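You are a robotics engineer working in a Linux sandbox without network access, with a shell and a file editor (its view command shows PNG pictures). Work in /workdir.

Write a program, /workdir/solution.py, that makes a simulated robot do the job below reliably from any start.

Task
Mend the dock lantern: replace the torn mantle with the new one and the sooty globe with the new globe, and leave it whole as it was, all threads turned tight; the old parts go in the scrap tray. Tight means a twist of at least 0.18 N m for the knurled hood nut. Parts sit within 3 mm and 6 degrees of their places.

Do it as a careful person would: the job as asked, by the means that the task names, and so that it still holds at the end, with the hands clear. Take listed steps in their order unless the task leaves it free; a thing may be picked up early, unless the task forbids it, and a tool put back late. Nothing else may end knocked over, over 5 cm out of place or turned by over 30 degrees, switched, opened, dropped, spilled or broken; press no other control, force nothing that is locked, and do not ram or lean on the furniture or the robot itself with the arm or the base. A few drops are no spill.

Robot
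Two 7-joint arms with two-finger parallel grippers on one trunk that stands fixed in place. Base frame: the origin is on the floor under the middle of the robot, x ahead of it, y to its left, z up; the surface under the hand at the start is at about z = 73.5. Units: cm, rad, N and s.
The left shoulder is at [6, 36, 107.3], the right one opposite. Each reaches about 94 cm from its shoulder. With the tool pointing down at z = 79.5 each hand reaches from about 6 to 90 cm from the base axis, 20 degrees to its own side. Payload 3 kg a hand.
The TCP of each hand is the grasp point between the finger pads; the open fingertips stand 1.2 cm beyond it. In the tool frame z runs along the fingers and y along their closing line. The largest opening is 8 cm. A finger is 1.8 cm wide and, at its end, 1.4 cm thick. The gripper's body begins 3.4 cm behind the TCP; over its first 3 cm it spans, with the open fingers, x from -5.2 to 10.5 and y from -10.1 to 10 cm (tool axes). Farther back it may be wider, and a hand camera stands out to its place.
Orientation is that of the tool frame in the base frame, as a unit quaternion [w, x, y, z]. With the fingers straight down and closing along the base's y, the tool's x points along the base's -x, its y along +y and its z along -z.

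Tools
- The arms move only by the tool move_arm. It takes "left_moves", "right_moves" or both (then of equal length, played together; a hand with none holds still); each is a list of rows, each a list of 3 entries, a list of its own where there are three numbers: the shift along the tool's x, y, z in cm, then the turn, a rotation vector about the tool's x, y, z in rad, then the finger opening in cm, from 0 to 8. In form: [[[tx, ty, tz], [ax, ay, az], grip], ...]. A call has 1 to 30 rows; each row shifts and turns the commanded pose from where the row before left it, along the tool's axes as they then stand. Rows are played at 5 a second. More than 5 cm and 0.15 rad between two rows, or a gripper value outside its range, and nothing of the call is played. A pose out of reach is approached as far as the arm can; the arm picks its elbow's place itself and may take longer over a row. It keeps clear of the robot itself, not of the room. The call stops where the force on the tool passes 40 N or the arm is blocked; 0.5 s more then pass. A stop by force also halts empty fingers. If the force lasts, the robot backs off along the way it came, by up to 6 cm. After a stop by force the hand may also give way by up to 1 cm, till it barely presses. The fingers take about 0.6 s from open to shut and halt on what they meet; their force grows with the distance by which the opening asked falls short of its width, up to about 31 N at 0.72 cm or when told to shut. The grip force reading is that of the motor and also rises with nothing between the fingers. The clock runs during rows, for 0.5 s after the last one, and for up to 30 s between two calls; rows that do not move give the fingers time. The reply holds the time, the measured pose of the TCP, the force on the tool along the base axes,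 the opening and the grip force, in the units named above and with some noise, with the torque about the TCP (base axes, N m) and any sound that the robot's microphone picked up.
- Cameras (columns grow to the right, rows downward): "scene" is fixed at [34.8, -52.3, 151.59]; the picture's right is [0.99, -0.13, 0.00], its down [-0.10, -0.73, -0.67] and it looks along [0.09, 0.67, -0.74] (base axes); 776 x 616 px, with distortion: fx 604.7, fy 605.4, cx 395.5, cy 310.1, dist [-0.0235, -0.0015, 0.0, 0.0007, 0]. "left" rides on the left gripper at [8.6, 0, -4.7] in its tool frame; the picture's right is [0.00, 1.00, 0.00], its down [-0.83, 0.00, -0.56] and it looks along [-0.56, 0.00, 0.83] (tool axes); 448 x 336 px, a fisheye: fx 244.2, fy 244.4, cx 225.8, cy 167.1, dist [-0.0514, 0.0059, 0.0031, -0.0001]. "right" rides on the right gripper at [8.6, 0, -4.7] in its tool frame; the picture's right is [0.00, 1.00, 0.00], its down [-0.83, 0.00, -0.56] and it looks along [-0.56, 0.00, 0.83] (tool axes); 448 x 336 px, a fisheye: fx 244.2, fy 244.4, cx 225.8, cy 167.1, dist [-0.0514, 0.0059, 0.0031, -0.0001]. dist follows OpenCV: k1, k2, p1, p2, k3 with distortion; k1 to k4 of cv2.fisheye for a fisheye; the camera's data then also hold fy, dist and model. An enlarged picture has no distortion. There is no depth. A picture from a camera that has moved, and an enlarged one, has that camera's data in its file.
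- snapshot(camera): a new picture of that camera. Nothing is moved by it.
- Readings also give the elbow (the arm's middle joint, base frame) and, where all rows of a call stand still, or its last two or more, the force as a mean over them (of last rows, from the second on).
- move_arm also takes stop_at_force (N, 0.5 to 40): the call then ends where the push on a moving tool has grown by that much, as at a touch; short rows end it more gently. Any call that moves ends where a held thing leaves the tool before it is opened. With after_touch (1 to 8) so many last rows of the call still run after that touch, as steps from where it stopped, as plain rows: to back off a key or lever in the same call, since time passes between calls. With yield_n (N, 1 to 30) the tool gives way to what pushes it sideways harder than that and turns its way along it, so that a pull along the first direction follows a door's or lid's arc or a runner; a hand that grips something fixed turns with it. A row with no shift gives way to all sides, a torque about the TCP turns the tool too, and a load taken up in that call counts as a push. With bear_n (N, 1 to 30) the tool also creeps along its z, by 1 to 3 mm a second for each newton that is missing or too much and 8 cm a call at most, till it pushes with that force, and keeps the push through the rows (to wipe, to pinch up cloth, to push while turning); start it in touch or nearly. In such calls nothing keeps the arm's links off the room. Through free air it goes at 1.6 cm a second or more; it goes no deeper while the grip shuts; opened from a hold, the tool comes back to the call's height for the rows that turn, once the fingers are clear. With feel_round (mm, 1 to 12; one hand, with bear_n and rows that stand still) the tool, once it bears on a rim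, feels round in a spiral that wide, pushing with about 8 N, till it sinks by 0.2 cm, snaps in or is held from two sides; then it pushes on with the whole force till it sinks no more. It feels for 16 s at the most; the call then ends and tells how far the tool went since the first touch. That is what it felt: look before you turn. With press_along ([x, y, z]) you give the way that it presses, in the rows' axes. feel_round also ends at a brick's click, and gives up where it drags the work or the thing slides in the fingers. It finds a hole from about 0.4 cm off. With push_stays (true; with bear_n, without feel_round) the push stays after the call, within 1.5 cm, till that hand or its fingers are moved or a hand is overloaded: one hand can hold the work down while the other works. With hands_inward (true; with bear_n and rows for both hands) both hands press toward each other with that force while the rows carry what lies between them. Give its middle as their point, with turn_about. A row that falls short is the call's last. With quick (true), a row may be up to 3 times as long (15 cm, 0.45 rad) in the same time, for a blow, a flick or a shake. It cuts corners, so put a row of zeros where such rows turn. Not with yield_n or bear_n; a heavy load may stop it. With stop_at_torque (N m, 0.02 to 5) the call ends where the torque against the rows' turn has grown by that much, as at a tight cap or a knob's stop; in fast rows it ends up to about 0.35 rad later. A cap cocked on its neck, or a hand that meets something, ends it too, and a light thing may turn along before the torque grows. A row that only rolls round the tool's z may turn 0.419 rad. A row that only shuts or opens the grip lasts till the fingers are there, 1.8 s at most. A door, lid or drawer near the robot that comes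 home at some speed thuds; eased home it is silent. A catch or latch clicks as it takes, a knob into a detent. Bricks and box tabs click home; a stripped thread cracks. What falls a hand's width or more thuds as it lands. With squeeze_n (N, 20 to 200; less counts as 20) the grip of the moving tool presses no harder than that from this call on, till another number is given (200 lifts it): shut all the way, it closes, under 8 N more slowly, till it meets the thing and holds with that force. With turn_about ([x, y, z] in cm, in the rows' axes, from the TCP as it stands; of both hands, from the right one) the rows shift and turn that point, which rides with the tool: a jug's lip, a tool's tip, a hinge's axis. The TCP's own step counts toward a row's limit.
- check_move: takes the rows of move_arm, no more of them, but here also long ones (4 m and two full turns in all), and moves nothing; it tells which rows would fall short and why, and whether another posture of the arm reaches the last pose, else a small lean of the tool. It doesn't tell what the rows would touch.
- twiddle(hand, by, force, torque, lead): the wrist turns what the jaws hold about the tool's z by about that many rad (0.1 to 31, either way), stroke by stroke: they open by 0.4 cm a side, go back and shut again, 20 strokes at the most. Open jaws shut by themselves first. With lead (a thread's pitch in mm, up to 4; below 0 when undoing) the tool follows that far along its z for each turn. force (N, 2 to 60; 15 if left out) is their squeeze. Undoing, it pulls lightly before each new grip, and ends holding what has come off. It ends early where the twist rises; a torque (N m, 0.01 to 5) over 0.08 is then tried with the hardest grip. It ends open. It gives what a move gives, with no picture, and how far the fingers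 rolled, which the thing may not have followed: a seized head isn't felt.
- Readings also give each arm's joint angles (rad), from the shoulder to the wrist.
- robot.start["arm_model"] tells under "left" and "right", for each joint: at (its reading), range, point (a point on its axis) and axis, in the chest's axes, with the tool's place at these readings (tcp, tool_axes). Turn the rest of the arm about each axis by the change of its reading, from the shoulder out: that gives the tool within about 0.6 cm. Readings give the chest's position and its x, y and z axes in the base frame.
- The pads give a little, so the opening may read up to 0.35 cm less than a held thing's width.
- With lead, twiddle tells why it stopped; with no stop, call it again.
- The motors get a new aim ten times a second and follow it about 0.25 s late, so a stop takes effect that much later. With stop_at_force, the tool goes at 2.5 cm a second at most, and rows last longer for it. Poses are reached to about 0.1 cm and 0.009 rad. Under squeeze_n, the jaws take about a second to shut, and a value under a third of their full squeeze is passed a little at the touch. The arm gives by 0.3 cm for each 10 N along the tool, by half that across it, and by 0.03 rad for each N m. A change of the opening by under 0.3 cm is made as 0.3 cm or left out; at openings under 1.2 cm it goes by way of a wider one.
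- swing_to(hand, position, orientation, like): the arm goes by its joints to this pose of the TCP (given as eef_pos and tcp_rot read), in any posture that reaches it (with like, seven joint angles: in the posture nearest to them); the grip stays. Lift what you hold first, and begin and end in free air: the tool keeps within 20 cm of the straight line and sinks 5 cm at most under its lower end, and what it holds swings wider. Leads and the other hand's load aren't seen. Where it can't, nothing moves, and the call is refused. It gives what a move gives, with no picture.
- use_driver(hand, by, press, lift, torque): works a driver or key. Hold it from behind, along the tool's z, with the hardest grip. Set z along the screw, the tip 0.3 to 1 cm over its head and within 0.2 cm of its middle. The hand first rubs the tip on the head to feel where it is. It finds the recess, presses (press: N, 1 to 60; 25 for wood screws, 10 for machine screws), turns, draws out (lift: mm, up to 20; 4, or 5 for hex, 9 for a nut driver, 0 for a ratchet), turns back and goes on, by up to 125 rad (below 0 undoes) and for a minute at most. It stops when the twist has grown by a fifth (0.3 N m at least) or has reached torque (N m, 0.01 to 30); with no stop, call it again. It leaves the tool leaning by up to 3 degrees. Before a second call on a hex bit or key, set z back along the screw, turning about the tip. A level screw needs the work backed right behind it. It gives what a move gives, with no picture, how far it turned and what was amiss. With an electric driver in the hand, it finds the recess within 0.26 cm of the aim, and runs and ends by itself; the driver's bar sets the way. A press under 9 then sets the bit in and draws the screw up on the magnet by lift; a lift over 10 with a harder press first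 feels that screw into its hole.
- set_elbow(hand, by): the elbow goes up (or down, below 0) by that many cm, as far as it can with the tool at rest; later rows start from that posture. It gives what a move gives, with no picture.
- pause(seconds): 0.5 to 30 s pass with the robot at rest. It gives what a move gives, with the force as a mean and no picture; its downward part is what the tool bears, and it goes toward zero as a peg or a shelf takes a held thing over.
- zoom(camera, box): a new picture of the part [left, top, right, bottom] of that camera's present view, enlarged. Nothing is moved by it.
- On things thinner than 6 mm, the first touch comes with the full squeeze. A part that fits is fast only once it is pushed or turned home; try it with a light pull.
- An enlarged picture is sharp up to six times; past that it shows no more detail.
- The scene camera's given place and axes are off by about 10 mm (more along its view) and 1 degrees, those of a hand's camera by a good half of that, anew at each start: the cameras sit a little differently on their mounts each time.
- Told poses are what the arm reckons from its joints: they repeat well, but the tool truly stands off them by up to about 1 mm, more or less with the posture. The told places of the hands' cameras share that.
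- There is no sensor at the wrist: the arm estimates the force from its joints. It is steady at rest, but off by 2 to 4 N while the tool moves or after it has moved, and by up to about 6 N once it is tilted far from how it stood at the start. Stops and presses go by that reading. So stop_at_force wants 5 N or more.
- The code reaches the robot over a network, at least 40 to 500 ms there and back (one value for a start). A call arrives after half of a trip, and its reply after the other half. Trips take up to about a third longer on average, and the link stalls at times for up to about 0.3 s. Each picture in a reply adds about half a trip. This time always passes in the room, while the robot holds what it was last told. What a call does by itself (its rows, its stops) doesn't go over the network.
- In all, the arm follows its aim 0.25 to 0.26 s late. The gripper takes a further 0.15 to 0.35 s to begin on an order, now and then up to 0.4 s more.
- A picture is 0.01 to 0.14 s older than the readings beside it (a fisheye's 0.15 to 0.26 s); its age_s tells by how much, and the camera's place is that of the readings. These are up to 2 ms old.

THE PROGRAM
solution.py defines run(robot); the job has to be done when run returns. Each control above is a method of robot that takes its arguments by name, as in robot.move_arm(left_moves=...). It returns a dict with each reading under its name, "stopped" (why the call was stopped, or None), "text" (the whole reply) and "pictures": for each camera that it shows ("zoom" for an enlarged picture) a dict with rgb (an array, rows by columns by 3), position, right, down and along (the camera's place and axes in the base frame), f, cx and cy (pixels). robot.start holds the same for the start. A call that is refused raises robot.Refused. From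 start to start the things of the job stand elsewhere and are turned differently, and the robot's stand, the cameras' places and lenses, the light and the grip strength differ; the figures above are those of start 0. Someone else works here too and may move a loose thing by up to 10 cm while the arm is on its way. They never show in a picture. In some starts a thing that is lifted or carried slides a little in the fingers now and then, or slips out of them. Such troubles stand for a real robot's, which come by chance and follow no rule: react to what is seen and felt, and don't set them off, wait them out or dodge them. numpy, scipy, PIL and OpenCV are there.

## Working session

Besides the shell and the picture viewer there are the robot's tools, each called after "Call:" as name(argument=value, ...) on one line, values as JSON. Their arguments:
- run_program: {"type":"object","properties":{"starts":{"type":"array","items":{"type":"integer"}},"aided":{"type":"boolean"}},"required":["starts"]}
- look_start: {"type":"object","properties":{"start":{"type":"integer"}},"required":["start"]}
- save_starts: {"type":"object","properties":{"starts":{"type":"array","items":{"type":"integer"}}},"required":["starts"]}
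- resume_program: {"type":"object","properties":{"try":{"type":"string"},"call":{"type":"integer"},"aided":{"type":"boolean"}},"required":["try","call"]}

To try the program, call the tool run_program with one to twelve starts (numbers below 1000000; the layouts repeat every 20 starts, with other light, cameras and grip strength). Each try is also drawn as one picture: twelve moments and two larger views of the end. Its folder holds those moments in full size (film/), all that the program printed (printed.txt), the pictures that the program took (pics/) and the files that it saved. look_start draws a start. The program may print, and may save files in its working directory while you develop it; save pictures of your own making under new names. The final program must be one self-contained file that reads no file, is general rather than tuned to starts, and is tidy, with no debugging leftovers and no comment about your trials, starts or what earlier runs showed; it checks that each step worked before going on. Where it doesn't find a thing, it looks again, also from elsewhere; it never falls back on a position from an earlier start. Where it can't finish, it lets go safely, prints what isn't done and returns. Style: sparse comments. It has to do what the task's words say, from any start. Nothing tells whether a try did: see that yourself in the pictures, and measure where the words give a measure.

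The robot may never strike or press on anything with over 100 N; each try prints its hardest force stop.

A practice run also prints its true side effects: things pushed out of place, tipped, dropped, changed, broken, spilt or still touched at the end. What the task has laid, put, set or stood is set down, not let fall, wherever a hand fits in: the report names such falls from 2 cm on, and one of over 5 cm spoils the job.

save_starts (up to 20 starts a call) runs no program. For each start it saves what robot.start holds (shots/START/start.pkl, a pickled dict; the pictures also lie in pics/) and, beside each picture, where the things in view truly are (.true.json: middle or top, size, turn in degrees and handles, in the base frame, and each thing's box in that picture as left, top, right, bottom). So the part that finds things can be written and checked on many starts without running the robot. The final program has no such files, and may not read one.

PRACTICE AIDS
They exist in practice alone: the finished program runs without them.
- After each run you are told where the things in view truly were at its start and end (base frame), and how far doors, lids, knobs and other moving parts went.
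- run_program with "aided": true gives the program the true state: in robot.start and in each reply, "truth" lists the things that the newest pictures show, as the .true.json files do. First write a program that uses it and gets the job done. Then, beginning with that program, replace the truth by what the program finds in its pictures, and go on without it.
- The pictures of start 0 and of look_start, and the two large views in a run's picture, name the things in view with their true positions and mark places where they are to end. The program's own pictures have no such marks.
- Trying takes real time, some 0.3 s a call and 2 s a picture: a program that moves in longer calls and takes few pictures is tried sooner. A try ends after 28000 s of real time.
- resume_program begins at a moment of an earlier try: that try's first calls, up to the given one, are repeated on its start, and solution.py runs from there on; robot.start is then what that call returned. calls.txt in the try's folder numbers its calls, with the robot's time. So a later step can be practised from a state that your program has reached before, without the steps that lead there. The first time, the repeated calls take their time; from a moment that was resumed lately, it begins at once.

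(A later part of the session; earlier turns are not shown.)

```bash
cd /workdir && sed -n 421,900p src/z_job.py; cat dev.py dev2.py
```

```text
    def park(self, arm, part):
        part.side = arm.sign
        spots = self.free_spots(part)
        if not spots:
            raise Trouble(f"there is no free place for the {part.name}")
        self.lower(arm, part, self.plan_release(arm, part, [pose(s) for s in spots], self.cloud()))

    def measure_tray(self, arm, held=None):
        for shift in ((0, 0), (-8, 0), (6, -8)):
            self.go_and_watch(arm, self.tray.middle + [*shift, 0], 40)
            view = arm.look()
            if held:
                view.ignore(held.shape, view.tool @ held.hold)
            fits = self.sight(view, self.tray, self.tray.middle, 14)
            if fits and fits[0][1] > 0.65:
                self.tray.pose = raised(fits[0][0], TABLE - fits[0][0][2, 3])
                return
        raise Trouble("the scrap tray is not seen where it was")

    def scrap(self, arm, part):
        self.measure_tray(arm, part)
        ends = [pose(apply(self.tray.pose, (x, 0, TRAY_FLOOR))) for x in (-4.3, 4.3)]
        there = [p for p in (self.old_globe, self.old_mantle) if p is not part and p not in self.stack]
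        if there:
            ends = [max(ends, key=lambda T: apart(T, there[0].pose))]
        self.lower(arm, part, self.plan_release(arm, part, ends, self.cloud()))
        if self.floor(part.middle) != TABLE + TRAY_FLOOR:
            raise Trouble(f"the {part.name} is not in the tray")

    def thread_on(self, arm, part, headings=None):
        """Lowers the held part over the rod as far as it goes; gives the height left to its seat."""
        seat = raised(self.lantern.pose, part.seat)
        clear = ROD_TOP + 1.5 - part.seat
        cloud = self.cloud(self.lantern, *self.stack)
        R = self.plan_release(arm, part, [seat], cloud, (5, clear + 2))[:3, :3] if headings is None else headings
        tool_at = lambda rise: pose(self.lantern.pose[:3, 3] + (part.seat + rise) * UP, R) @ inverse(part.hold)
        high = tool_at(clear + 1)
        arm.travel(shifted(high, -6.5 * unit(high[:3, 0] * [1, 1, 0])), self.cloud())
        self.measure_lantern(arm, part)
        self.check_hold(arm, part)
        arm.go(tool_at(clear + 1))
        arm.settle(tool_at(clear + 1), 0.06)
        if not arm.line(tool_at(part.entry + 0.4), 0.5, stop_at_force=7):
            arm.settle(tool_at(part.entry + 0.4), 0.025)
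        left = lambda: arm.tool[2, 3] - tool_at(0)[2, 3]
        enough = 1.05 if part is self.nut else 0.25
        for attempt in range(3):
            if attempt:
                arm.play(arm.still(5), bear_n=5, feel_round=3, press_along=(arm.tool[:3, :3].T @ -UP).tolist())
            arm.line(raised(arm.tool, -left() - 0.6), 0.3, stop_at_force=6)
            if not self.between_fingers(arm, part):
                raise Trouble(f"the {part.name} slipped out")
            if left() < enough:
                return
        arm.line(raised(arm.tool, clear + 1 - left()), 0.5, stop_at_force=14)
        raise Trouble(f"the {part.name} did not go down the rod")

    def confirm_seated(self, arm, part):
        """Backs off and checks in a picture that the part sits in its place."""
        arm.go(self.over(part, arm.tool), 1.5)
        arm.set_grip(8)
        shape = self.seated_shape(part)
        view = arm.look(apply(self.lantern.pose, shape.middle), part.span + 2)
        starts = [raised(self.lantern.pose, rise) for rise in (0, 0.5, part.entry)]
        fits = [fit([view], shape, T, [0.3, 0.3, 0.3, 0.03, 0.03, 0], 0.2) for T in starts]
        T, good = max(fits, key=lambda f: f[1] + 0.05 * (f is fits[0]))
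        part.pose = T @ pose(part.seat * UP)
        off = apply(T, shape.middle) - apply(self.lantern.pose, shape.middle)
        if good < 0.35 or norm(off[:2]) > 0.3 or abs(off[2]) > 0.4 or tilt(T) > 4:
            raise Trouble(f"the {part.name} does not sit in its place")
        self.stack.append(part)
        self.set_lantern(self.lantern.pose)

    def fit_on(self, arm, part):
        self.thread_on(arm, part)
        self.let_go(arm, part)
        self.confirm_seated(arm, part)

    # the nut

    def stroke(self, arm, way):
        """Turns the gripped nut by two thirds of a turn, following its thread, and rolls back open."""
        lead = PITCH * STROKE_ROW / (2 * np.pi)
        arm.play([[[0, 0, way * lead], [0, 0, way * STROKE_ROW], 0]] * 10 + arm.still())
        arm.grip = 3.7
        arm.play(arm.still() + [[STILL, [0, 0, -way * STROKE_ROW], arm.grip]] * 10)

    def wound_up(self, arm, way):
        """The upright tool's axes over the rod, with the wrist rolled to where a stroke begins."""
        bearing = np.degrees(np.arctan2(*(self.lantern.pose[:3, 3] - arm.pivots[0])[1::-1]))
        return aim(bearing - arm.sign * 225 + way * 120)

    def unscrew(self, arm, nut):
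        R = self.wound_up(arm, -1)
        arm.grip = 8
        arm.travel(pose(nut.pose[:3, 3] + 8 * UP, R), self.cloud())
        self.measure_lantern(arm)
        grasp = pose(apply(nut.pose, nut.spot), R)
        arm.grip = nut.opening
        arm.go(raised(grasp, 3))
        if arm.line(grasp, 0.5, stop_at_force=8):
            raise Trouble("the hand met something over the nut")
        arm.settle(grasp)
        for i in range(8):
            arm.set_grip(0, squeeze_n=200)
            if not self.between_fingers(arm, nut):
                raise Trouble("the fingers missed the nut")
            self.stroke(arm, -1)
        arm.play([[STILL, [0, 0, -STROKE_ROW], arm.grip]] * 3)
        for _ in range(4):
            reply = arm.call("twiddle", hand=arm.side, by=-15, force=25, lead=-10 * PITCH)
            if "come off" in (reply["stopped"] or ""):
                arm.set_grip(0)
                nut.pose = pose(arm.tool[:3, 3] - nut.spot)
                return
        arm.grip = nut.opening
        raise Trouble("the nut does not come off")

    def screw_on(self, arm, nut):
        tool = self.wound_up(arm, 1)
        across = tool @ nut.hold[:3, 0]
        self.thread_on(arm, nut, spin(np.arctan2(across[1], across[0]) * UP))
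        for i in range(7):
            arm.set_grip(0, squeeze_n=20)
            self.stroke(arm, 1)
        arm.play([[STILL, [0, 0, STROKE_ROW], arm.grip]] * 3, squeeze_n=200)
        for _ in range(5):
            reply = arm.call("twiddle", hand=arm.side, by=15, force=15, torque=TIGHT, lead=10 * PITCH)
            if reply["stopped"] and abs(reply["fingers rolled"]) < 0.8:
                break
        else:
            self.let_go(arm, nut)
            raise Trouble("the nut does not get tight")
        self.let_go(arm, nut)
        self.confirm_seated(arm, nut)

    # the job

    def recover(self, arm, part):
        """After a step that failed: takes stock of the part and gets the hand into free air."""
        if part.hold is not None and not self.between_fingers(arm, part):
            self.let_go(arm, part)
            part.pose = raised(self.lantern.pose, part.seat) if apart(part.pose, self.lantern.pose) < 0.7 else None
        elif part.hold is None:
            arm.set_grip(max(part.opening, arm.width + 0.6) if arm.width < 7 else 8, squeeze_n=200)
        arm.line(raised(arm.tool, max(3, TABLE + 32 - arm.tool[2, 3])), 0.5, stop_at_force=20)

    def move(self, arm, part, put):
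        """Takes a part and puts it somewhere with `put`, trying again where a step fails."""
        for attempt in range(7):
            try:
                if part.hold is None:
                    if part is self.nut and part in self.stack:
                        self.unscrew(arm, part)
                    else:
                        self.close_on(arm, part)
                    upset = tilt(part.pose) >= 35
                    self.take_up(arm, part)
                    if upset:
                        self.park(arm, part)
                        continue
                put(arm, part)
                return
            except Trouble as trouble:
                print(f"Trying again: {trouble}.")
                self.recover(arm, part)
        raise Trouble(f"the {part.name} could not be moved")

    def prepare(self):
        self.survey()
        self.withdraw(self.right)
        self.calibrate(self.left)
        for part in (self.new_globe, self.new_mantle):
            self.find(self.left, part, self.board.middle if self.board.pose is not None else
                      self.lantern.pose[:3, 3] + [10, 27, 0])
        self.withdraw(self.left)
        self.calibrate(self.right)

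    def steps(self):
        right, left = self.right, self.left
        return [("finding the things", self.prepare),
                ("taking the nut off", lambda: self.move(right, self.nut, self.park)),
                ("taking the hood off", lambda: self.move(right, self.hood, self.park)),
                ("taking the burner head off", lambda: self.move(right, self.head, self.park)),
                ("scrapping the sooty globe", lambda: self.move(right, self.old_globe, self.scrap)),
                ("scrapping the torn mantle", lambda: self.move(right, self.old_mantle, self.scrap)),
                ("clearing the right hand away", lambda: self.withdraw(right)),
                ("fitting the new mantle", lambda: self.move(left, self.new_mantle, self.fit_on)),
                ("fitting the new globe", lambda: self.move(left, self.new_globe, self.fit_on)),
                ("clearing the left hand away", lambda: self.withdraw(left)),
                ("putting the burner head back", lambda: self.move(right, self.head, self.fit_on)),
                ("putting the hood back", lambda: self.move(right, self.hood, self.fit_on)),
                ("screwing the nut tight", lambda: self.move(right, self.nut, self.screw_on)),
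                ("clearing the hands away", lambda: self.withdraw(right))]


PITCH, STROKE_ROW, TIGHT = 0.125, 0.418, 0.3


def run(robot):
    job = Job(robot)
    steps = job.steps()
    for i, (name, step) in enumerate(steps):
        try:
            step()
        except (Trouble, robot.Refused) as trouble:
            print(f"Stopped, as {trouble}. Not done: {'; '.join(name for name, _ in steps[i:])}.")
            return
    print("The lantern is mended.")


# ---- DEV ----
import pickle as _pk, time as _time
from PIL import Image as _Im
np.set_printoptions(precision=2, suppress=True, linewidth=200)
TRUTH = {}
_look, _call, _count = Arm.look, Arm.call, [0, 0]
def _call2(self, control, **a):
    r = _call(self, control, **a)
    _count[1] += 1
    for t in r.get('truth') or []: TRUTH[t['name']] = t
    return r
def _look2(self, point=None, size=None):
    v = _look(self, point, size)
    v.n = _count[0]; _count[0] += 1
    _pk.dump(dict(picture=v.picture, tool=v.tool, width=self.width, side=self.side, mount=self.mount, told=self.told_mount, truth=dict(TRUTH), point=point, size=size, clock=self.state['clock'], call=_count[1]), open('v%03d.pkl' % v.n, 'wb'))
    return v
Arm.look, Arm.call = _look2, _call2

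NAMES={'hood nut':'knurled hood nut','hood':'lantern hood','spares board':'lantern spares board','leaflet':'lantern leaflet','lantern':'dock lantern'}
JOB=[None]
def _err(t,T=None):
    T=t.pose if T is None else T
    tr=TRUTH.get(NAMES.get(t.name,t.name))
    if T is None: return 'None'
    m=apply(T,t.shape.middle) if isinstance(t.shape,Turned) else T[:3,3]
    s='%s tilt %.1f'%(m,tilt(T))
    if tr: s+=' ERR %s (true tilt %s)'%(m-tr['centre'],tr.get('tilt'))
    return s
def log(*a): print('%6.1f #%d v%d'%(JOB[0].right.state['clock'],_count[1],_count[0]-1),*a,flush=True)
def _wrap(cls,name,after=None,before=None):
    f=getattr(cls,name)
    def g(self,*a,**k):
        if cls is Job: JOB[0]=self
        b=before(self,*a,**k) if before else None
        r=f(self,*a,**k)
        if after: after(self,r,b,*a,**k)
        return r
    setattr(cls,name,g)
_fit=fit; Q=[]
def fit(*a,**k):
    r=_fit(*a,**k); Q.append(r[1]); return r
def _q():
    s='q%.2f'%max(Q or [0]); Q.clear(); return s
def _clr(*a,**k): Q.clear()
def _hd(T): return 'hd %.0f lean %.0f'%(np.degrees(np.arctan2(T[1,0],T[0,0])),180-tilt(T))
_wrap(Job,'survey',lambda s,r,b:[log(t.name,_err(t)) for t in s.things[:4]])
_wrap(Job,'calibrate',lambda s,r,b,a:log('calib',a.side,a.mount[:3,3]-a.told_mount[:3,3],_err(s.lantern),_q()),_clr)
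_wrap(Job,'measure_lantern',lambda s,r,b,a,h=None:log('  lantern moved',s.lantern.pose[:3,3]-b[:3,3],_q()),lambda s,*a:(Q.clear(),s.lantern.pose)[1])
_wrap(Job,'measure_tray',lambda s,r,b,*a:log('  tray',_err(s.tray),_q()),_clr)
_wrap(Job,'inspect',lambda s,r,b,a,p,g:log('  inspect',p.name,'None' if r is None else _err(p,r),_q()),_clr)
_wrap(Job,'find',None,lambda s,a,p,pl:log(' find',p.name,np.array(pl)))
_wrap(Job,'close_on',lambda s,r,b,a,p:log(' closed',p.name,a.width,_hd(a.tool),a.joints))
def _ch(s,r,b,a,p):
    D=inverse(b)@p.hold
    log('  hold',p.name,'w',a.width,'d',apply(D,p.shape.middle)-p.shape.middle,np.degrees(rotvec(D[:3,:3])),_q(),_err(p,a.tool@p.hold).split('tilt',1)[1])
_wrap(Job,'check_hold',_ch,lambda s,a,p:(Q.clear(),p.hold)[1])
_wrap(Job,'let_go',lambda s,r,b,a,p:log(' let go',p.name,_err(p),_hd(a.tool)))
_wrap(Job,'confirm_seated',lambda s,r,b,a,p:log(' seated',p.name,_err(p),_q()),_clr)
def _mv(s,a,p,put):
    log('MOVE',p.name,put.__name__)
    _pk.dump(dict(poses={t.name:(t.pose,getattr(t,'last_seen',None)) for t in s.things},stack=[p.name for p in s.stack],arms={a.side:(a.mount,a.told_mount) for a in (s.left,s.right)}),open('state%03d.pkl'%_count[1],'wb'))
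_wrap(Job,'move',None,_mv)
def _cl(s,r,b,c,**k):
    if c in('twiddle','swing_to') or k.get('feel_round') or (r['stopped'] and not k.get('stop_at_force')): log('   ',c,'feel' if k.get('feel_round') else '',s.tool[:3,3],r.get('fingers rolled',''),r['stopped'])
    elif r['stopped']: log('    touch',s.tool[:3,3],r[s.side+'_contact_force'],r['stopped'][:70])
_wrap(Arm,'call',_cl)
```

View /workdir/start0/pics/000_scene.png

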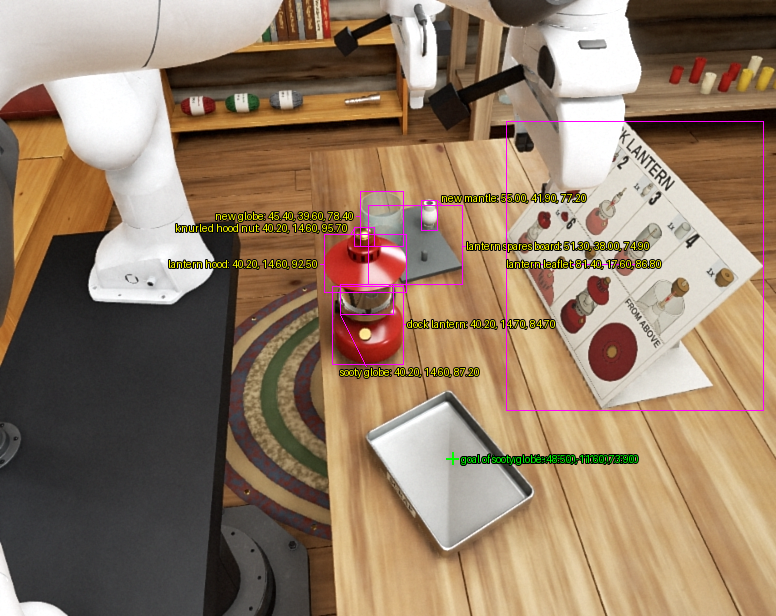

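```bash
cd /workdir && ls runs && cat runs/015_start4/printed.txt && ls runs/015_start4 | head -30 && cat tmp/dv.py tmp/lay.py
```

```text
002_start5
003_start4
004_start4
005_start4
006_start8
007_start4
008_start4
009_start4
010_start4
011_start4
012_start4
013_start4
014_start1
014_start18
014_start5
014_start7
015_start0
015_start3
015_start4
015_start7
   4.4 #4 v1 lantern [49.05  3.65 84.7 ] tilt 0.0 ERR [-0.55 -0.55  0.  ] (true tilt 0)
   4.4 #4 v1 scrap tray [ 60.49 -21.22  73.5 ] tilt 0.0 ERR [ 0.19  0.78 -1.5 ] (true tilt 0)
   4.4 #4 v1 spares board [56.87 34.4  73.5 ] tilt 0.0
   4.4 #4 v1 leaflet [88.31  4.92 73.5 ] tilt 0.0
  30.3 #16 v7 calib left [-0.26  0.    0.51] [49.6   4.14 84.72] tilt 0.0 ERR [ 0.   -0.06  0.02] (true tilt 0) q0.88
  30.3 #16 v7  find new globe [56.87 34.4  74.4 ]
  38.4 #20 v9   inspect new globe [52.61 34.25 78.28] tilt 0.0 ERR [ 0.01 -0.05 -0.12] (true tilt 0) q0.82
  38.4 #20 v9  find new mantle [56.87 34.4  74.4 ]
  45.0 #24 v11   inspect new mantle [62.66 26.45 77.26] tilt 0.0 ERR [-0.04  0.05  0.06] (true tilt 0) q0.92
  69.2 #36 v17 calib right [ 0.28 -0.56  0.5 ] [49.54  4.18 84.71] tilt 0.0 ERR [-0.06 -0.02  0.01] (true tilt 0) q0.77
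  69.2 #36 v17 MOVE hood nut park
  73.0 #38 v18   lantern moved [-0.01 -0.01  0.  ] q0.81
 165.2 #70 v18     twiddle  [49.47  4.18 97.45] -6.632 it has come off its thread and is still held
 168.0 #73 v19   hold hood nut w 2.73 d [-0.09 -0.01 -0.05] [ 0.01  1.32 -0.  ] q0.70  1.3 ERR [0.   0.06 0.07] (true tilt 0)
 174.4 #77 v20   hold hood nut w 2.73 d [ 0.    0.01 -0.  ] [ 0.09  0.04 -0.  ] q0.80  0.4 ERR [-0.01  0.04  0.06] (true tilt 1)
 178.2 #79 v20     touch [68.01 -1.35 75.09] [-0.1, -0.4, 1.5] stopped in row 7 (right hand): the force on the tool changed by as muc
 179.5 #80 v20  let go hood nut [68.08 -1.32 74.68] tilt 0.2 ERR [-0.02  0.08  0.08] (true tilt 0) hd 20 lean 1
 182.8 #83 v21   inspect hood nut [68.02 -1.33 74.59] tilt 0.0 ERR [-0.08  0.07 -0.01] (true tilt 0) q0.77
 182.8 #83 v21 MOVE hood park
 186.9 #86 v22   lantern moved [-0.09  0.02  0.01] q0.71
 202.1 #97 v22  closed hood 4.75 hd 0 lean 0 [ 0.36  0.31  0.41  2.04 -0.18  0.81 -2.27]
 206.0 #99 v23   hold hood w 4.75 d [-0.03 -0.    0.04] [ 0.14  0.14 -0.  ] q0.81  0.2 ERR [-0.14  0.   -0.01] (true tilt 0)
 213.3 #103 v24   hold hood w 4.75 d [ 0. -0. -0.] [ 0.02 -0.04 -0.  ] q0.86  0.2 ERR [-0.08  0.05  0.  ] (true tilt 0)
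 217.2 #105 v24     touch [ 72.74 -10.26  77.  ] [-0.4, 0.7, 1.0] stopped in row 8 (right hand): the force on the tool changed by as muc
 218.5 #106 v24  let go hood [ 72.78 -10.26  75.6 ] tilt 0.1 ERR [-0.12  0.14  0.  ] (true tilt 0) hd -10 lean 0
 221.6 #109 v25   inspect hood [ 72.77 -10.28  75.58] tilt 0.0 ERR [-0.13  0.12 -0.02] (true tilt 0) q0.85
 221.6 #109 v25 MOVE burner head park
 226.3 #112 v26   lantern moved [ 0.05 -0.01 -0.01] q0.85
 242.9 #124 v26  closed burner head 3.1 hd -0 lean 48 [ 0.86  0.28 -0.05  2.23 -1.59  0.56 -0.92]
 247.2 #126 v27   hold burner head w 3.1 d [ 0.02 -0.    0.11] [-0.3   1.74  0.  ] q0.86  1.8 ERR [-0.05  0.01  0.12] (true tilt 0)
 262.1 #131 v28   hold burner head w 3.1 d [ 0.21  0.02 -0.35] [ 0.42 -7.12  0.  ] q0.93  7.3 ERR [ 0.04 -0.18 -0.18] (true tilt 2)
 265.9 #133 v28     touch [64.47  9.48 75.82] [0.1, 1.7, -1.5] stopped in row 8 (right hand): the force on the tool changed by as muc
 267.2 #134 v28  let go burner head [64.54  9.39 74.43] tilt 0.3 ERR [ 0.04 -0.21 -0.17] (true tilt 0) hd 120 lean 53
 270.3 #137 v29   inspect burner head [64.42  9.56 75.24] tilt 6.8 ERR [-0.08 -0.04  0.64] (true tilt 0) q0.98
 270.3 #137 v29 MOVE sooty globe scrap
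 275.9 #140 v30   lantern moved [ 0.02 -0.05 -0.  ] q0.76
 292.1 #151 v30  closed sooty globe 0.45 hd 170 lean 45 [0.48 0.6  0.06 1.66 0.45 1.53 0.55]
 298.8 #153 v31   hold sooty globe w 0.45 d [-0.04 -0.07 -0.07] [-0.24 -0.05 -0.  ] q0.81  0.2 ERR [-0.02  0.08  0.  ] (true tilt 0)
 303.4 #156 v32   tray [ 59.97 -21.95  73.5 ] tilt 0.0 ERR [-0.33  0.05 -1.5 ] (true tilt 0) q0.96
 306.5 #158 v33   hold sooty globe w 0.45 d [-0.01 -0.01  0.  ] [ 0.01  0.27 -0.  ] q0.89  0.4 ERR [-0.04  0.02 -0.08] (true tilt 0)
 310.3 #160 v33     touch [ 60.22 -29.26  81.44] [-0.9, 1.0, -0.8] stopped in row 8 (right hand): the force on the tool changed by as muc
 311.4 #161 v33  let go sooty globe [ 61.94 -25.79  77.87] tilt 0.2 ERR [ 0.04  0.01 -0.03] (true tilt 0) hd 150 lean 44
 314.9 #164 v34   inspect sooty globe [ 61.91 -25.8   77.85] tilt 0.0 ERR [ 0.01 -0.   -0.05] (true tilt 0) q0.89
 314.9 #164 v34 MOVE torn mantle scrap
 319.8 #167 v35   lantern moved [0.05 0.04 0.  ] q0.82
 335.9 #177 v35  closed torn mantle 2.02 hd 161 lean 52 [0.45 0.71 0.1  1.56 0.6  1.53 0.65]
 342.5 #179 v36   hold torn mantle w 2.02 d [0.03 0.01 0.03] [ 0.27  0.04 -0.  ] q0.83  0.2 ERR [0.   0.02 0.04] (true tilt 0)
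 346.3 #181 v37   tray [ 59.99 -21.91  73.5 ] tilt 0.0 ERR [-0.31  0.09 -1.5 ] (true tilt 0) q0.96
 355.9 #185 v38   hold torn mantle w 2.02 d [-0.    0.    0.02] [ 0.07  0.02 -0.  ] q0.82  0.1 ERR [-0.06  0.06 -0.01] (true tilt 0)
 359.8 #187 v38     touch [ 57.94 -17.96  79.76] [-1.0, -1.7, 2.8] stopped in row 7 (right hand): the force on the tool changed by as muc
 361.0 #188 v38  let go torn mantle [ 58.   -18.06  76.75] tilt 0.1 ERR [-0.1   0.14  0.05] (true tilt 0) hd -60 lean 52
 364.6 #191 v39   inspect torn mantle [ 58.   -18.1   76.62] tilt 0.0 ERR [-0.1   0.1  -0.08] (true tilt 0) q0.93
 370.3 #192 v39 MOVE new mantle fit_on
 375.2 #194 v40   inspect new mantle [62.63 26.4  77.18] tilt 0.0 ERR [-0.07  0.   -0.02] (true tilt 0) q0.86
 388.7 #203 v40  closed new mantle 2.15 hd 80 lean 52 [ 0.31  0.68  0.09  1.9  -1.06  1.17 -0.59]
 391.7 #205 v41   hold new mantle w 2.15 d [0.02 0.06 0.1 ] [ 0.58 -0.14  0.  ] q0.89  0.6 ERR [-0.04 -0.05  0.04] (true tilt 1)
 399.1 #209 v42   lantern moved [0.05 0.05 0.  ] q0.77
 399.1 #210 v43   hold new mantle w 2.1 d [ 0.   -0.   -0.02] [-0.16 -0.09 -0.  ] q0.87  0.1 ERR [-0.04 -0.02  0.07] (true tilt 0)
 414.3 #219 v43     touch [49.49  4.16 94.01] [1.0, 0.2, 1.1] stopped in row 7 (left hand): the force on the tool changed by as much
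 429.4 #220 v43     move_arm feel [49.45  3.96 88.94]  stopped in row 5 (left hand): it sank and bears again, or is held from two sides; the commanded pose is now the measured one
 430.5 #221 v43     touch [49.43  3.95 88.94] [1.6, 4.0, 1.8] stopped in row 2 (left hand): the force on the tool changed by as much
 431.6 #222 v43  let go new mantle [49.57  4.04 86.06] tilt 0.3 ERR [-0.03 -0.06  0.06] (true tilt 0) hd 40 lean 53
 435.6 #225 v44  seated new mantle [49.62  4.22 86.06] tilt 0.0 ERR [0.02 0.12 0.06] (true tilt 0) q0.79
 435.6 #225 v44 MOVE new globe fit_on
 441.1 #228 v45   inspect new globe [52.64 34.3  78.28] tilt 0.0 ERR [ 0.04  0.   -0.12] (true tilt 0) q0.85
 457.0 #240 v45  closed new globe 0.47 hd 100 lean 45 [ 0.22  0.37  0.07  2.35 -0.85  1.04 -0.43]
 460.1 #242 v46   hold new globe w 0.47 d [-0.03 -0.04  0.06] [-0.41  0.16  0.  ] q0.78  0.5 ERR [ 0.05 -0.02 -0.02] (true tilt 0)
 468.2 #246 v47   lantern moved [-0.02 -0.08 -0.  ] q0.66
 468.2 #247 v48   hold new globe w 0.47 d [ 0. -0. -0.] [-0.12  0.03  0.  ] q0.71  0.4 ERR [-0.02 -0.07 -0.09] (true tilt 0)
 485.8 #256 v48     touch [46.91  6.94 90.5 ] [0.9, 1.3, 0.5] stopped in row 8 (left hand): the force on the tool changed by as much
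 487.1 #257 v48  let go new globe [49.59  4.06 87.16] tilt 0.1 ERR [-0.01 -0.04 -0.04] (true tilt 0) hd 40 lean 45
 490.8 #260 v49  seated new globe [49.6   4.14 87.21] tilt 0.0 ERR [0.   0.04 0.01] (true tilt 0) q0.76
 496.9 #261 v49 MOVE burner head fit_on
 502.1 #263 v50   inspect burner head [64.48  9.55 75.23] tilt 14.3 ERR [-0.02 -0.05  0.63] (true tilt 0) q0.90
 517.1 #274 v50  closed burner head 3.12 hd 132 lean 34 [ 0.55  1.1  -0.    1.17  0.69  1.05  0.99]
 520.1 #276 v51   hold burner head w 3.12 d [-0.27 -0.04 -0.54] [-0.99 15.49  0.  ] q0.86  2.5 ERR [-0.1   0.01  0.08] (true tilt 0)
 523.6 #278 v52   lantern moved [-0.09  0.02 -0.01] q0.74
 523.6 #279 v53   hold burner head w 3.12 d [ 0.02  0.   -0.08] [-0.02  0.06 -0.  ] q0.85  0.3 ERR [0.01 0.06 0.03] (true tilt 2)
 534.7 #283 v53     touch [49.28  4.21 92.1 ] [-0.7, 1.0, 0.7] stopped in row 26 (right hand): the force on the tool changed by as mu
 535.8 #284 v53  let go burner head [49.59  4.2  90.32] tilt 0.1 ERR [-0.01  0.1   0.02] (true tilt 0) hd -180 lean 32
 539.1 #287 v54  seated burner head [49.51  4.16 90.28] tilt 0.0 ERR [-0.09  0.06 -0.02] (true tilt 0) q0.87
 539.1 #287 v54 MOVE hood fit_on
 542.5 #289 v55   inspect hood [ 72.82 -10.31  75.58] tilt 0.0 ERR [-0.08  0.09 -0.02] (true tilt 0) q0.87
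 554.1 #297 v55  closed hood 4.75 hd 140 lean 0 [ 0.53  0.94 -0.2   1.45  0.23  0.78  0.94]
 557.2 #299 v56   hold hood w 4.75 d [ 0.03 -0.    0.01] [-0.07  0.22  0.  ] q0.78  0.2 ERR [-0.06  0.09 -0.01] (true tilt 0)
 560.7 #301 v57   lantern moved [ 0.02  0.03 -0.01] q0.75
 560.7 #302 v58   hold hood w 4.75 d [-0.   -0.   -0.01] [-0.05 -0.07 -0.  ] q0.74  0.2 ERR [-0.03  0.05  0.05] (true tilt 0)
 574.5 #310 v58     touch [49.47  4.22 93.95] [-0.3, 0.6, 2.6] stopped in row 9 (right hand): the force on the tool changed by as muc
 575.7 #311 v58  let go hood [49.52  4.19 92.55] tilt 0.3 ERR [-0.08 -0.01  0.05] (true tilt 0) hd 140 lean 0
 578.9 #314 v59  seated hood [49.52  4.19 92.49] tilt 0.0 ERR [-0.08 -0.01 -0.01] (true tilt 0) q0.85
 578.9 #314 v59 MOVE hood nut screw_on
 589.2 #318 v60   inspect hood nut [68.   -1.35 74.56] tilt 0.0 ERR [-0.1   0.05 -0.04] (true tilt 0) q0.78
 601.6 #327 v60  closed hood nut 2.75 hd 20 lean 0 [ 0.31  0.97  0.24  1.46 -0.29  0.75 -2.83]
 604.7 #329 v61   hold hood nut w 2.75 d [ 0.02 -0.01  0.04] [-0.15 -1.7  -0.  ] q0.78  1.7 ERR [-0.14  0.04 -0.04] (true tilt 0)
 610.0 #332 v62   lantern moved [-0.08  0.02  0.02] q0.79
 610.0 #333 v63   hold hood nut w 2.75 d [-0.02  0.01  0.02] [-0.04 -0.22 -0.  ] q0.78  0.1 ERR [-0.11  0.05 -0.02] (true tilt 2)
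 623.1 #343 v63     touch [49.39  4.2  97.23] [-0.7, -1.3, 0.2] stopped in row 4 (right hand): the force on the tool changed by as muc
 640.4 #344 v63     move_arm feel [49.41  4.09 96.8 ]  None
 641.5 #345 v63     touch [49.41  4.09 96.8 ] [-2.7, -0.6, 1.9] stopped in row 2 (right hand): the force on the tool changed by as muc
 753.7 #368 v63     twiddle  [49.63  4.09 95.9 ] 14.992 None
 817.4 #369 v63     twiddle  [49.37  4.1  95.93] 9.547 None
 846.0 #370 v63     twiddle  [49.28  4.18 95.9 ] 3.019 the twist at the wrist rose to the torque asked for
 858.5 #371 v63     twiddle  [49.19  4.19 95.87] 0.017 the twist at the wrist rose to the torque asked for
 859.3 #372 v63  let go hood nut [49.14  4.12 95.53] tilt 3.1 ERR [-0.06  0.02 -0.17] (true tilt 0) hd -126 lean 1
Trying again: the hood nut does not sit in its place.
 868.0 #379 v65   inspect hood nut [49.17  4.14 95.68] tilt 0.0 ERR [-0.03  0.04 -0.02] (true tilt 0) q0.79
 876.0 #384 v65  closed hood nut 2.7 hd -150 lean 0 [ 0.44  0.27  0.33  2.04 -0.12  0.85  0.3 ]
 877.3 #385 v65     touch [49.13  4.08 96.06] [-2.9, -1.9, 1.5] stopped in row 3 (right hand): the force on the tool changed by as muc
Trying again: the hood nut did not come up freely.
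Trying again: the lantern is not seen where it was.
Trying again: the lantern is not seen where it was.
Trying again: the lantern is not seen where it was.
Trying again: the lantern is not seen where it was.
Trying again: the lantern is not seen where it was.
Stopped, as the hood nut could not be moved. Not done: screwing the nut tight; clearing the hands away.
calls.txt
film
film.png
pics
printed.txt
solution.py
state036.pkl
state083.pkl
state109.pkl
state137.pkl
state164.pkl
state192.pkl
state225.pkl
state261.pkl
state287.pkl
state314.pkl
v000.pkl
v001.pkl
v002.pkl
v003.pkl
v004.pkl
v005.pkl
v006.pkl
v007.pkl
v008.pkl
v009.pkl
v010.pkl
v011.pkl
v012.pkl
v013.pkl
import sys,pickle,time; sys.path.insert(0,'/workdir')
import glob
for f in sorted(glob.glob('/workdir/src/[a-y]_*.py')): exec(compile(open(f).read(),f,'exec'))
np.set_printoptions(precision=2,suppress=True,linewidth=200)
from PIL import Image
MT=pose((8.6,0,-4.74),np.array([[0,1,0],[-.827,0,-.5622],[-.5622,0,.827]]).T)
class FA:
    def __init__(s): s.mount=MT.copy()
def oldview(f,arm):
    d=pickle.load(open(f,'rb')); Rc=np.c_[d['right'],d['down'],d['along']]
    return View(d,pose(d['tool'][0],Rc@MT[:3,:3].T),d['width'],arm)
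def draw(v,items,sc=1.5,text=''):
    im=v.picture['rgb'].copy(); im[v.usable<.5]=(im[v.usable<.5]*[1,.6,1]).astype(np.uint8)
    im=cv2.resize(im,None,fx=sc,fy=sc,interpolation=cv2.INTER_CUBIC)
    for k,(sh,T) in enumerate(items):
        _,at,_=v.outline(sh,T)
        for u in at:
            if np.all(np.abs(u)<5000): cv2.circle(im,tuple(np.round(((u+.5)*sc-.5)*16).astype(int).tolist()),16,[(0,255,0),(0,255,255),(255,0,255),(0,80,255),(255,255,0)][k%5],-1,cv2.LINE_AA,4)
    cv2.putText(im,text,(4,14),0,.5,(0,255,255),1)
    return im
def mont(ims,cols,out='/workdir/tmp/m.png'):
    w=max(i.shape[1] for i in ims); h=max(i.shape[0] for i in ims); W=np.zeros((h*((len(ims)+cols-1)//cols),w*cols,3),np.uint8)
    for k,i in enumerate(ims): W[h*(k//cols):h*(k//cols)+i.shape[0],w*(k%cols):w*(k%cols)+i.shape[1]]=i
    Image.fromarray(W).save(out)
def load(run,n,arms={}):
    d=pickle.load(open(f'/workdir/runs/{run}/v{n:03d}.pkl','rb'))
    a=arms.setdefault((run,d['side']),FA())
    if not hasattr(a,'told'): a.told=d['told']; a.mount=d['mount']
    v=View(d['picture'],d['tool'],d['width'],a); v.d=d; return v
def dm(a): D=inverse(a.told)@a.mount; return np.r_[a.mount[:3,3]-a.told[:3,3],np.degrees(rotvec(D[:3,:3]))]
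import json,glob,pickle,numpy as np
T={}
for s in range(20):
    d={}
    for f in glob.glob(f'shots/{s}/pics/*.true.json'):
        j=json.load(open(f))
        L=j if isinstance(j,list) else j.get('things',j)
        for t in L: d[t['name']]=t
    T[s]=d
    st=pickle.load(open(f'shots/{s}/start.pkl','rb'))
    def g(n):
        t=d.get(n)
        if not t: return '   -   '
        c=t.get('centre') or t.get('top')
        return '(%.0f,%.0f,%.1f y%.0f%s)'%(c[0],c[1],c[2],t['yaw'],' t%.0f'%t['tilt'] if t.get('tilt') else '')
    print(s,'L',g('dock lantern'),'tray',g('scrap tray'),'brd',g('lantern spares board'),'M',g('new mantle'),'G',g('new globe'),'leaf',g('lantern leaflet'),'| l',np.round(st['left_eef_pos']),'r',np.round(st['right_eef_pos']),np.round(st['chest position'],1))
pickle.dump(T,open('tmp/truth.pkl','wb'))
print(T[1]['new mantle'],T[1]['new globe'],T[1].keys())
```

```bash
cd /workdir && tail -30 runs/013_start4/printed.txt | cut -c1-260; echo; sed -n '335,372p' runs/015_start4/calls.txt | cut -c1-220; echo; grep -n -A12 "MOVE burner" runs/015_start0/printed.txt | cut -c1-240 | head -40; ls runs/015_start4/pics | head -5; ls pics tmp | head -80
```

```text
 401.6 right [49.55, 4.21, 96.24] [-0.001, 0.339, 0.941, -0.002] F [-0.4, 0.3, 3.5] T [0.06, -0.01, -0.08] w 2.67 31.2 q [0.644, 0.26, 0.106, 2.023, -0.037, 0.864, 1.461]
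 408.5 right [49.57, 4.18, 96.1] [-0.001, 0.336, 0.942, -0.002] F [-0.3, 0.4, 0.9] T [-0.06, -0.09, 0.0] w 2.67 31.3 q [0.661, 0.262, 0.087, 2.023, -0.03, 0.862, 1.452]
 415.0 right [49.62, 4.13, 96.0] [0.0, 0.341, 0.94, -0.002] F [2.5, 0.3, 0.7] T [-0.01, -0.06, 0.12] w 2.67 31.5 q [0.67, 0.262, 0.079, 2.025, -0.028, 0.859, 1.457]
   T dock lantern [49.6, 4.2, 84.7] [11.7, 11.6, 22.4] -83.0 0 [73.5, 95.9]
   T knurled hood nut [49.6, 4.2, 95.8] [2.8, 2.8, 2.2] -54.0 0 [94.7, 96.9]
  | clock: 445.2 ; fingers rolled: 4.608 ; strokes: 4 ; stopped: the twist at the wrist rose to the torque asked for | stopped the twist at the wrist rose to the torque asked for
 445.2 right [49.56, 4.18, 95.88] [0.003, 0.831, -0.556, 0.003] F [-0.4, -0.6, 0.7] T [0.09, -0.22, -0.14] w 4.2 0.0 q [0.361, 0.286, 0.403, 2.023, -0.157, 0.866, -1.11]
   T dock lantern [49.6, 4.2, 84.7] [11.7, 11.6, 22.4] -83.0 0 [73.5, 95.9]
   T knurled hood nut [49.6, 4.1, 95.7] [2.8, 2.8, 2.2] 40.0 0 [94.6, 96.8]
{'name': 'knurled hood nut', 'centre': [49.6, 4.1, 95.7], 'size': [2.8, 2.8, 2.2], 'yaw': 40.0, 'tilt': 0, 'foot_top_z': [94.6, 96.8]}
[0.07, -0.21, -0.12]
[0.07, -0.33, -0.14]
  | clock: 450.9 ; right joints allow a turn about the tool's z of: [3.142, -3.142] | stopped None
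 450.9 right [49.56, 4.18, 95.88] [0.003, 0.817, -0.577, 0.004] F [-0.6, -1.0, 1.2] T [0.15, 0.03, 0.4] w 2.67 30.9 q [0.368, 0.286, 0.398, 2.023, -0.155, 0.866, -1.059]
  | clock: 452.2 ; right joints allow a turn about the tool's z of: [3.142, -3.142] | stopped None
 452.2 right [49.56, 4.18, 95.88] [0.004, 0.8, -0.6, 0.004] F [-0.4, 0.7, 0.3] T [-0.19, -0.13, 0.36] w 2.7 30.7 q [0.374, 0.284, 0.391, 2.021, -0.152, 0.867, -1.004]
  | clock: 453.4 ; right joints allow a turn about the tool's z of: [3.142, -3.142] | stopped None
 453.4 right [49.56, 4.2, 95.87] [0.004, 0.779, -0.627, 0.003] F [-1.4, 1.3, 0.6] T [-0.23, -0.17, 0.21] w 2.73 30.7 q [0.382, 0.284, 0.382, 2.021, -0.148, 0.867, -0.937]
  | clock: 454.7 ; right joints allow a turn about the tool's z of: [2.967, -3.316] | stopped None
 454.7 right [49.56, 4.22, 95.87] [0.003, 0.76, -0.65, 0.003] F [-0.7, 1.3, 0.5] T [-0.07, -0.15, 0.22] w 2.73 31.5 q [0.389, 0.284, 0.375, 2.019, -0.145, 0.867, -0.881]
  | clock: 456.0 ; right joints allow a turn about the tool's z of: [2.967, -3.316] | stopped None
 456.0 right [49.56, 4.21, 95.87] [0.004, 0.741, -0.672, 0.003] F [-1.2, 0.5, -0.3] T [-0.13, -0.21, 0.28] w 2.73 31.0 q [0.394, 0.284, 0.368, 2.019, -0.141, 0.867, -0.826]
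  | clock: 457.2 ; right joints allow a turn about the tool's z of: [2.967, -3.316] | stopped None
 457.2 right [49.56, 4.2, 95.87] [0.004, 0.72, -0.694, 0.003] F [-1.9, 0.0, 0.2] T [-0.23, -0.31, 0.01] w 2.73 30.3 q [0.401, 0.283, 0.361, 2.019, -0.138, 0.867, -0.768]
  | clock: 458.5 ; right joints allow a turn about the tool's z of: [2.793, -3.491] | stopped None
 458.5 right [49.56, 4.21, 95.87] [-0.004, -0.698, 0.716, -0.003] F [-0.3, 0.4, 1.6] T [-0.03, -0.15, 0.06] w 2.7 30.8 q [0.408, 0.283, 0.354, 2.019, -0.134, 0.869, -0.705]
  | clock: 459.8 ; right joints allow a turn about the tool's z of: [2.793, -3.491] | stopped None
 459.8 right [49.57, 4.22, 95.87] [-0.004, -0.676, 0.737, -0.002] F [-0.8, 0.3, 0.9] T [0.05, -0.25, 0.0] w 2.7 31.1 q [0.415, 0.283, 0.347, 2.019, -0.133, 0.869, -0.649]
   T dock lantern [49.6, 4.2, 84.7] [11.7, 11.6, 22.4] -83.0 0 [73.5, 95.9]
   T knurled hood nut [49.6, 4.1, 95.7] [2.8, 2.8, 2.2] 35.0 0 [94.6, 96.8]

335 613.4 s move_arm
336 614.5 s move_arm
337 615.5 s move_arm
338 617.4 s move_arm
339 618.5 s move_arm
340 619.5 s move_arm
341 620.6 s move_arm
342 621.7 s move_arm
343 623.1 s move_arm
344 640.4 s move_arm
345 641.5 s move_arm
346 642.9 s move_arm
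347 645.7 s move_arm
348 649.1 s move_arm
349 650.6 s move_arm
350 653.4 s move_arm
351 656.5 s move_arm
352 657.9 s move_arm
353 660.8 s move_arm
354 664.1 s move_arm
355 665.5 s move_arm
356 668.4 s move_arm
357 671.8 s move_arm
358 673.2 s move_arm
359 676.1 s move_arm
360 679.2 s move_arm
361 680.6 s move_arm
362 683.5 s move_arm
363 686.8 s move_arm
364 688.4 s move_arm
365 691.3 s move_arm
366 694.5 s move_arm
367 695.8 s move_arm
368 753.7 s twiddle
369 817.4 s twiddle
370 846.0 s twiddle
371 858.5 s twiddle
372 859.3 s move_arm

27: 260.6 #107 v25 MOVE burner head park
28- 265.8 #110 v26   lantern moved [ 0.03 -0.02 -0.01] q0.88
29- 278.0 #118 v26  closed burner head 3.12 hd -0 lean 48 [ 0.85  0.37  0.27  2.12 -1.42  0.83 -0.93]
30- 282.3 #120 v27   hold burner head w 3.12 d [0.   0.05 0.09] [-0.05  0.84  0.  ] q0.96  0.8 ERR [ 0.01 -0.05  0.07] (true tilt 0)
31- 289.1 #123 v27     move_arm  [61.86 17.18 79.14]  stopped in row 8 (right hand): the force on the tool passed its limit at 40 N (the readings are from after the stop); the commanded pose is now the measured one
32-Trying again: the right arm was stopped: stopped in row 8 (right hand): the force on the tool passed its limit at 40 N (the readings are from after the stop); the commanded pose is now the measured one.
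33- 304.1 #126 v27     move_arm  [61.68 17.26 79.31]  stopped in row 9 (right hand): the arm was blocked; the commanded pose is now the measured one
34-Trying again: the right arm was stopped: stopped in row 9 (right hand): the arm was blocked; the commanded pose is now the measured one.
35- 319.1 #129 v27     move_arm  [61.78 17.37 79.42]  stopped in row 9 (right hand): the arm was blocked; the commanded pose is now the measured one
36-Trying again: the right arm was stopped: stopped in row 9 (right hand): the arm was blocked; the commanded pose is now the measured one.
37- 334.0 #132 v27     move_arm  [61.72 17.38 79.5 ]  stopped in row 9 (right hand): the arm was blocked (hand on something outside); the commanded pose is now the measured one
38-Trying again: the right arm was stopped: stopped in row 9 (right hand): the arm was blocked (hand on something outside); the commanded pose is now the measured one.
39- 349.0 #135 v27     move_arm  [61.74 17.43 79.31]  stopped in row 9 (right hand): the arm was blocked; the commanded pose is now the measured one
000_left.json
000_left.png
000_right.json
000_right.png
000_scene.json
pics:

tmp:
a.py
b.py
c.py
dv.py
grid.py
lay.py
m.png
m2.png
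m3.png
mont.py
prof.py
scenes0.png
scenes12.png
scenes18.png
scenes6.png
t1.py
t2.py
t3.py
t4.py
t5.py
truth.pkl
```

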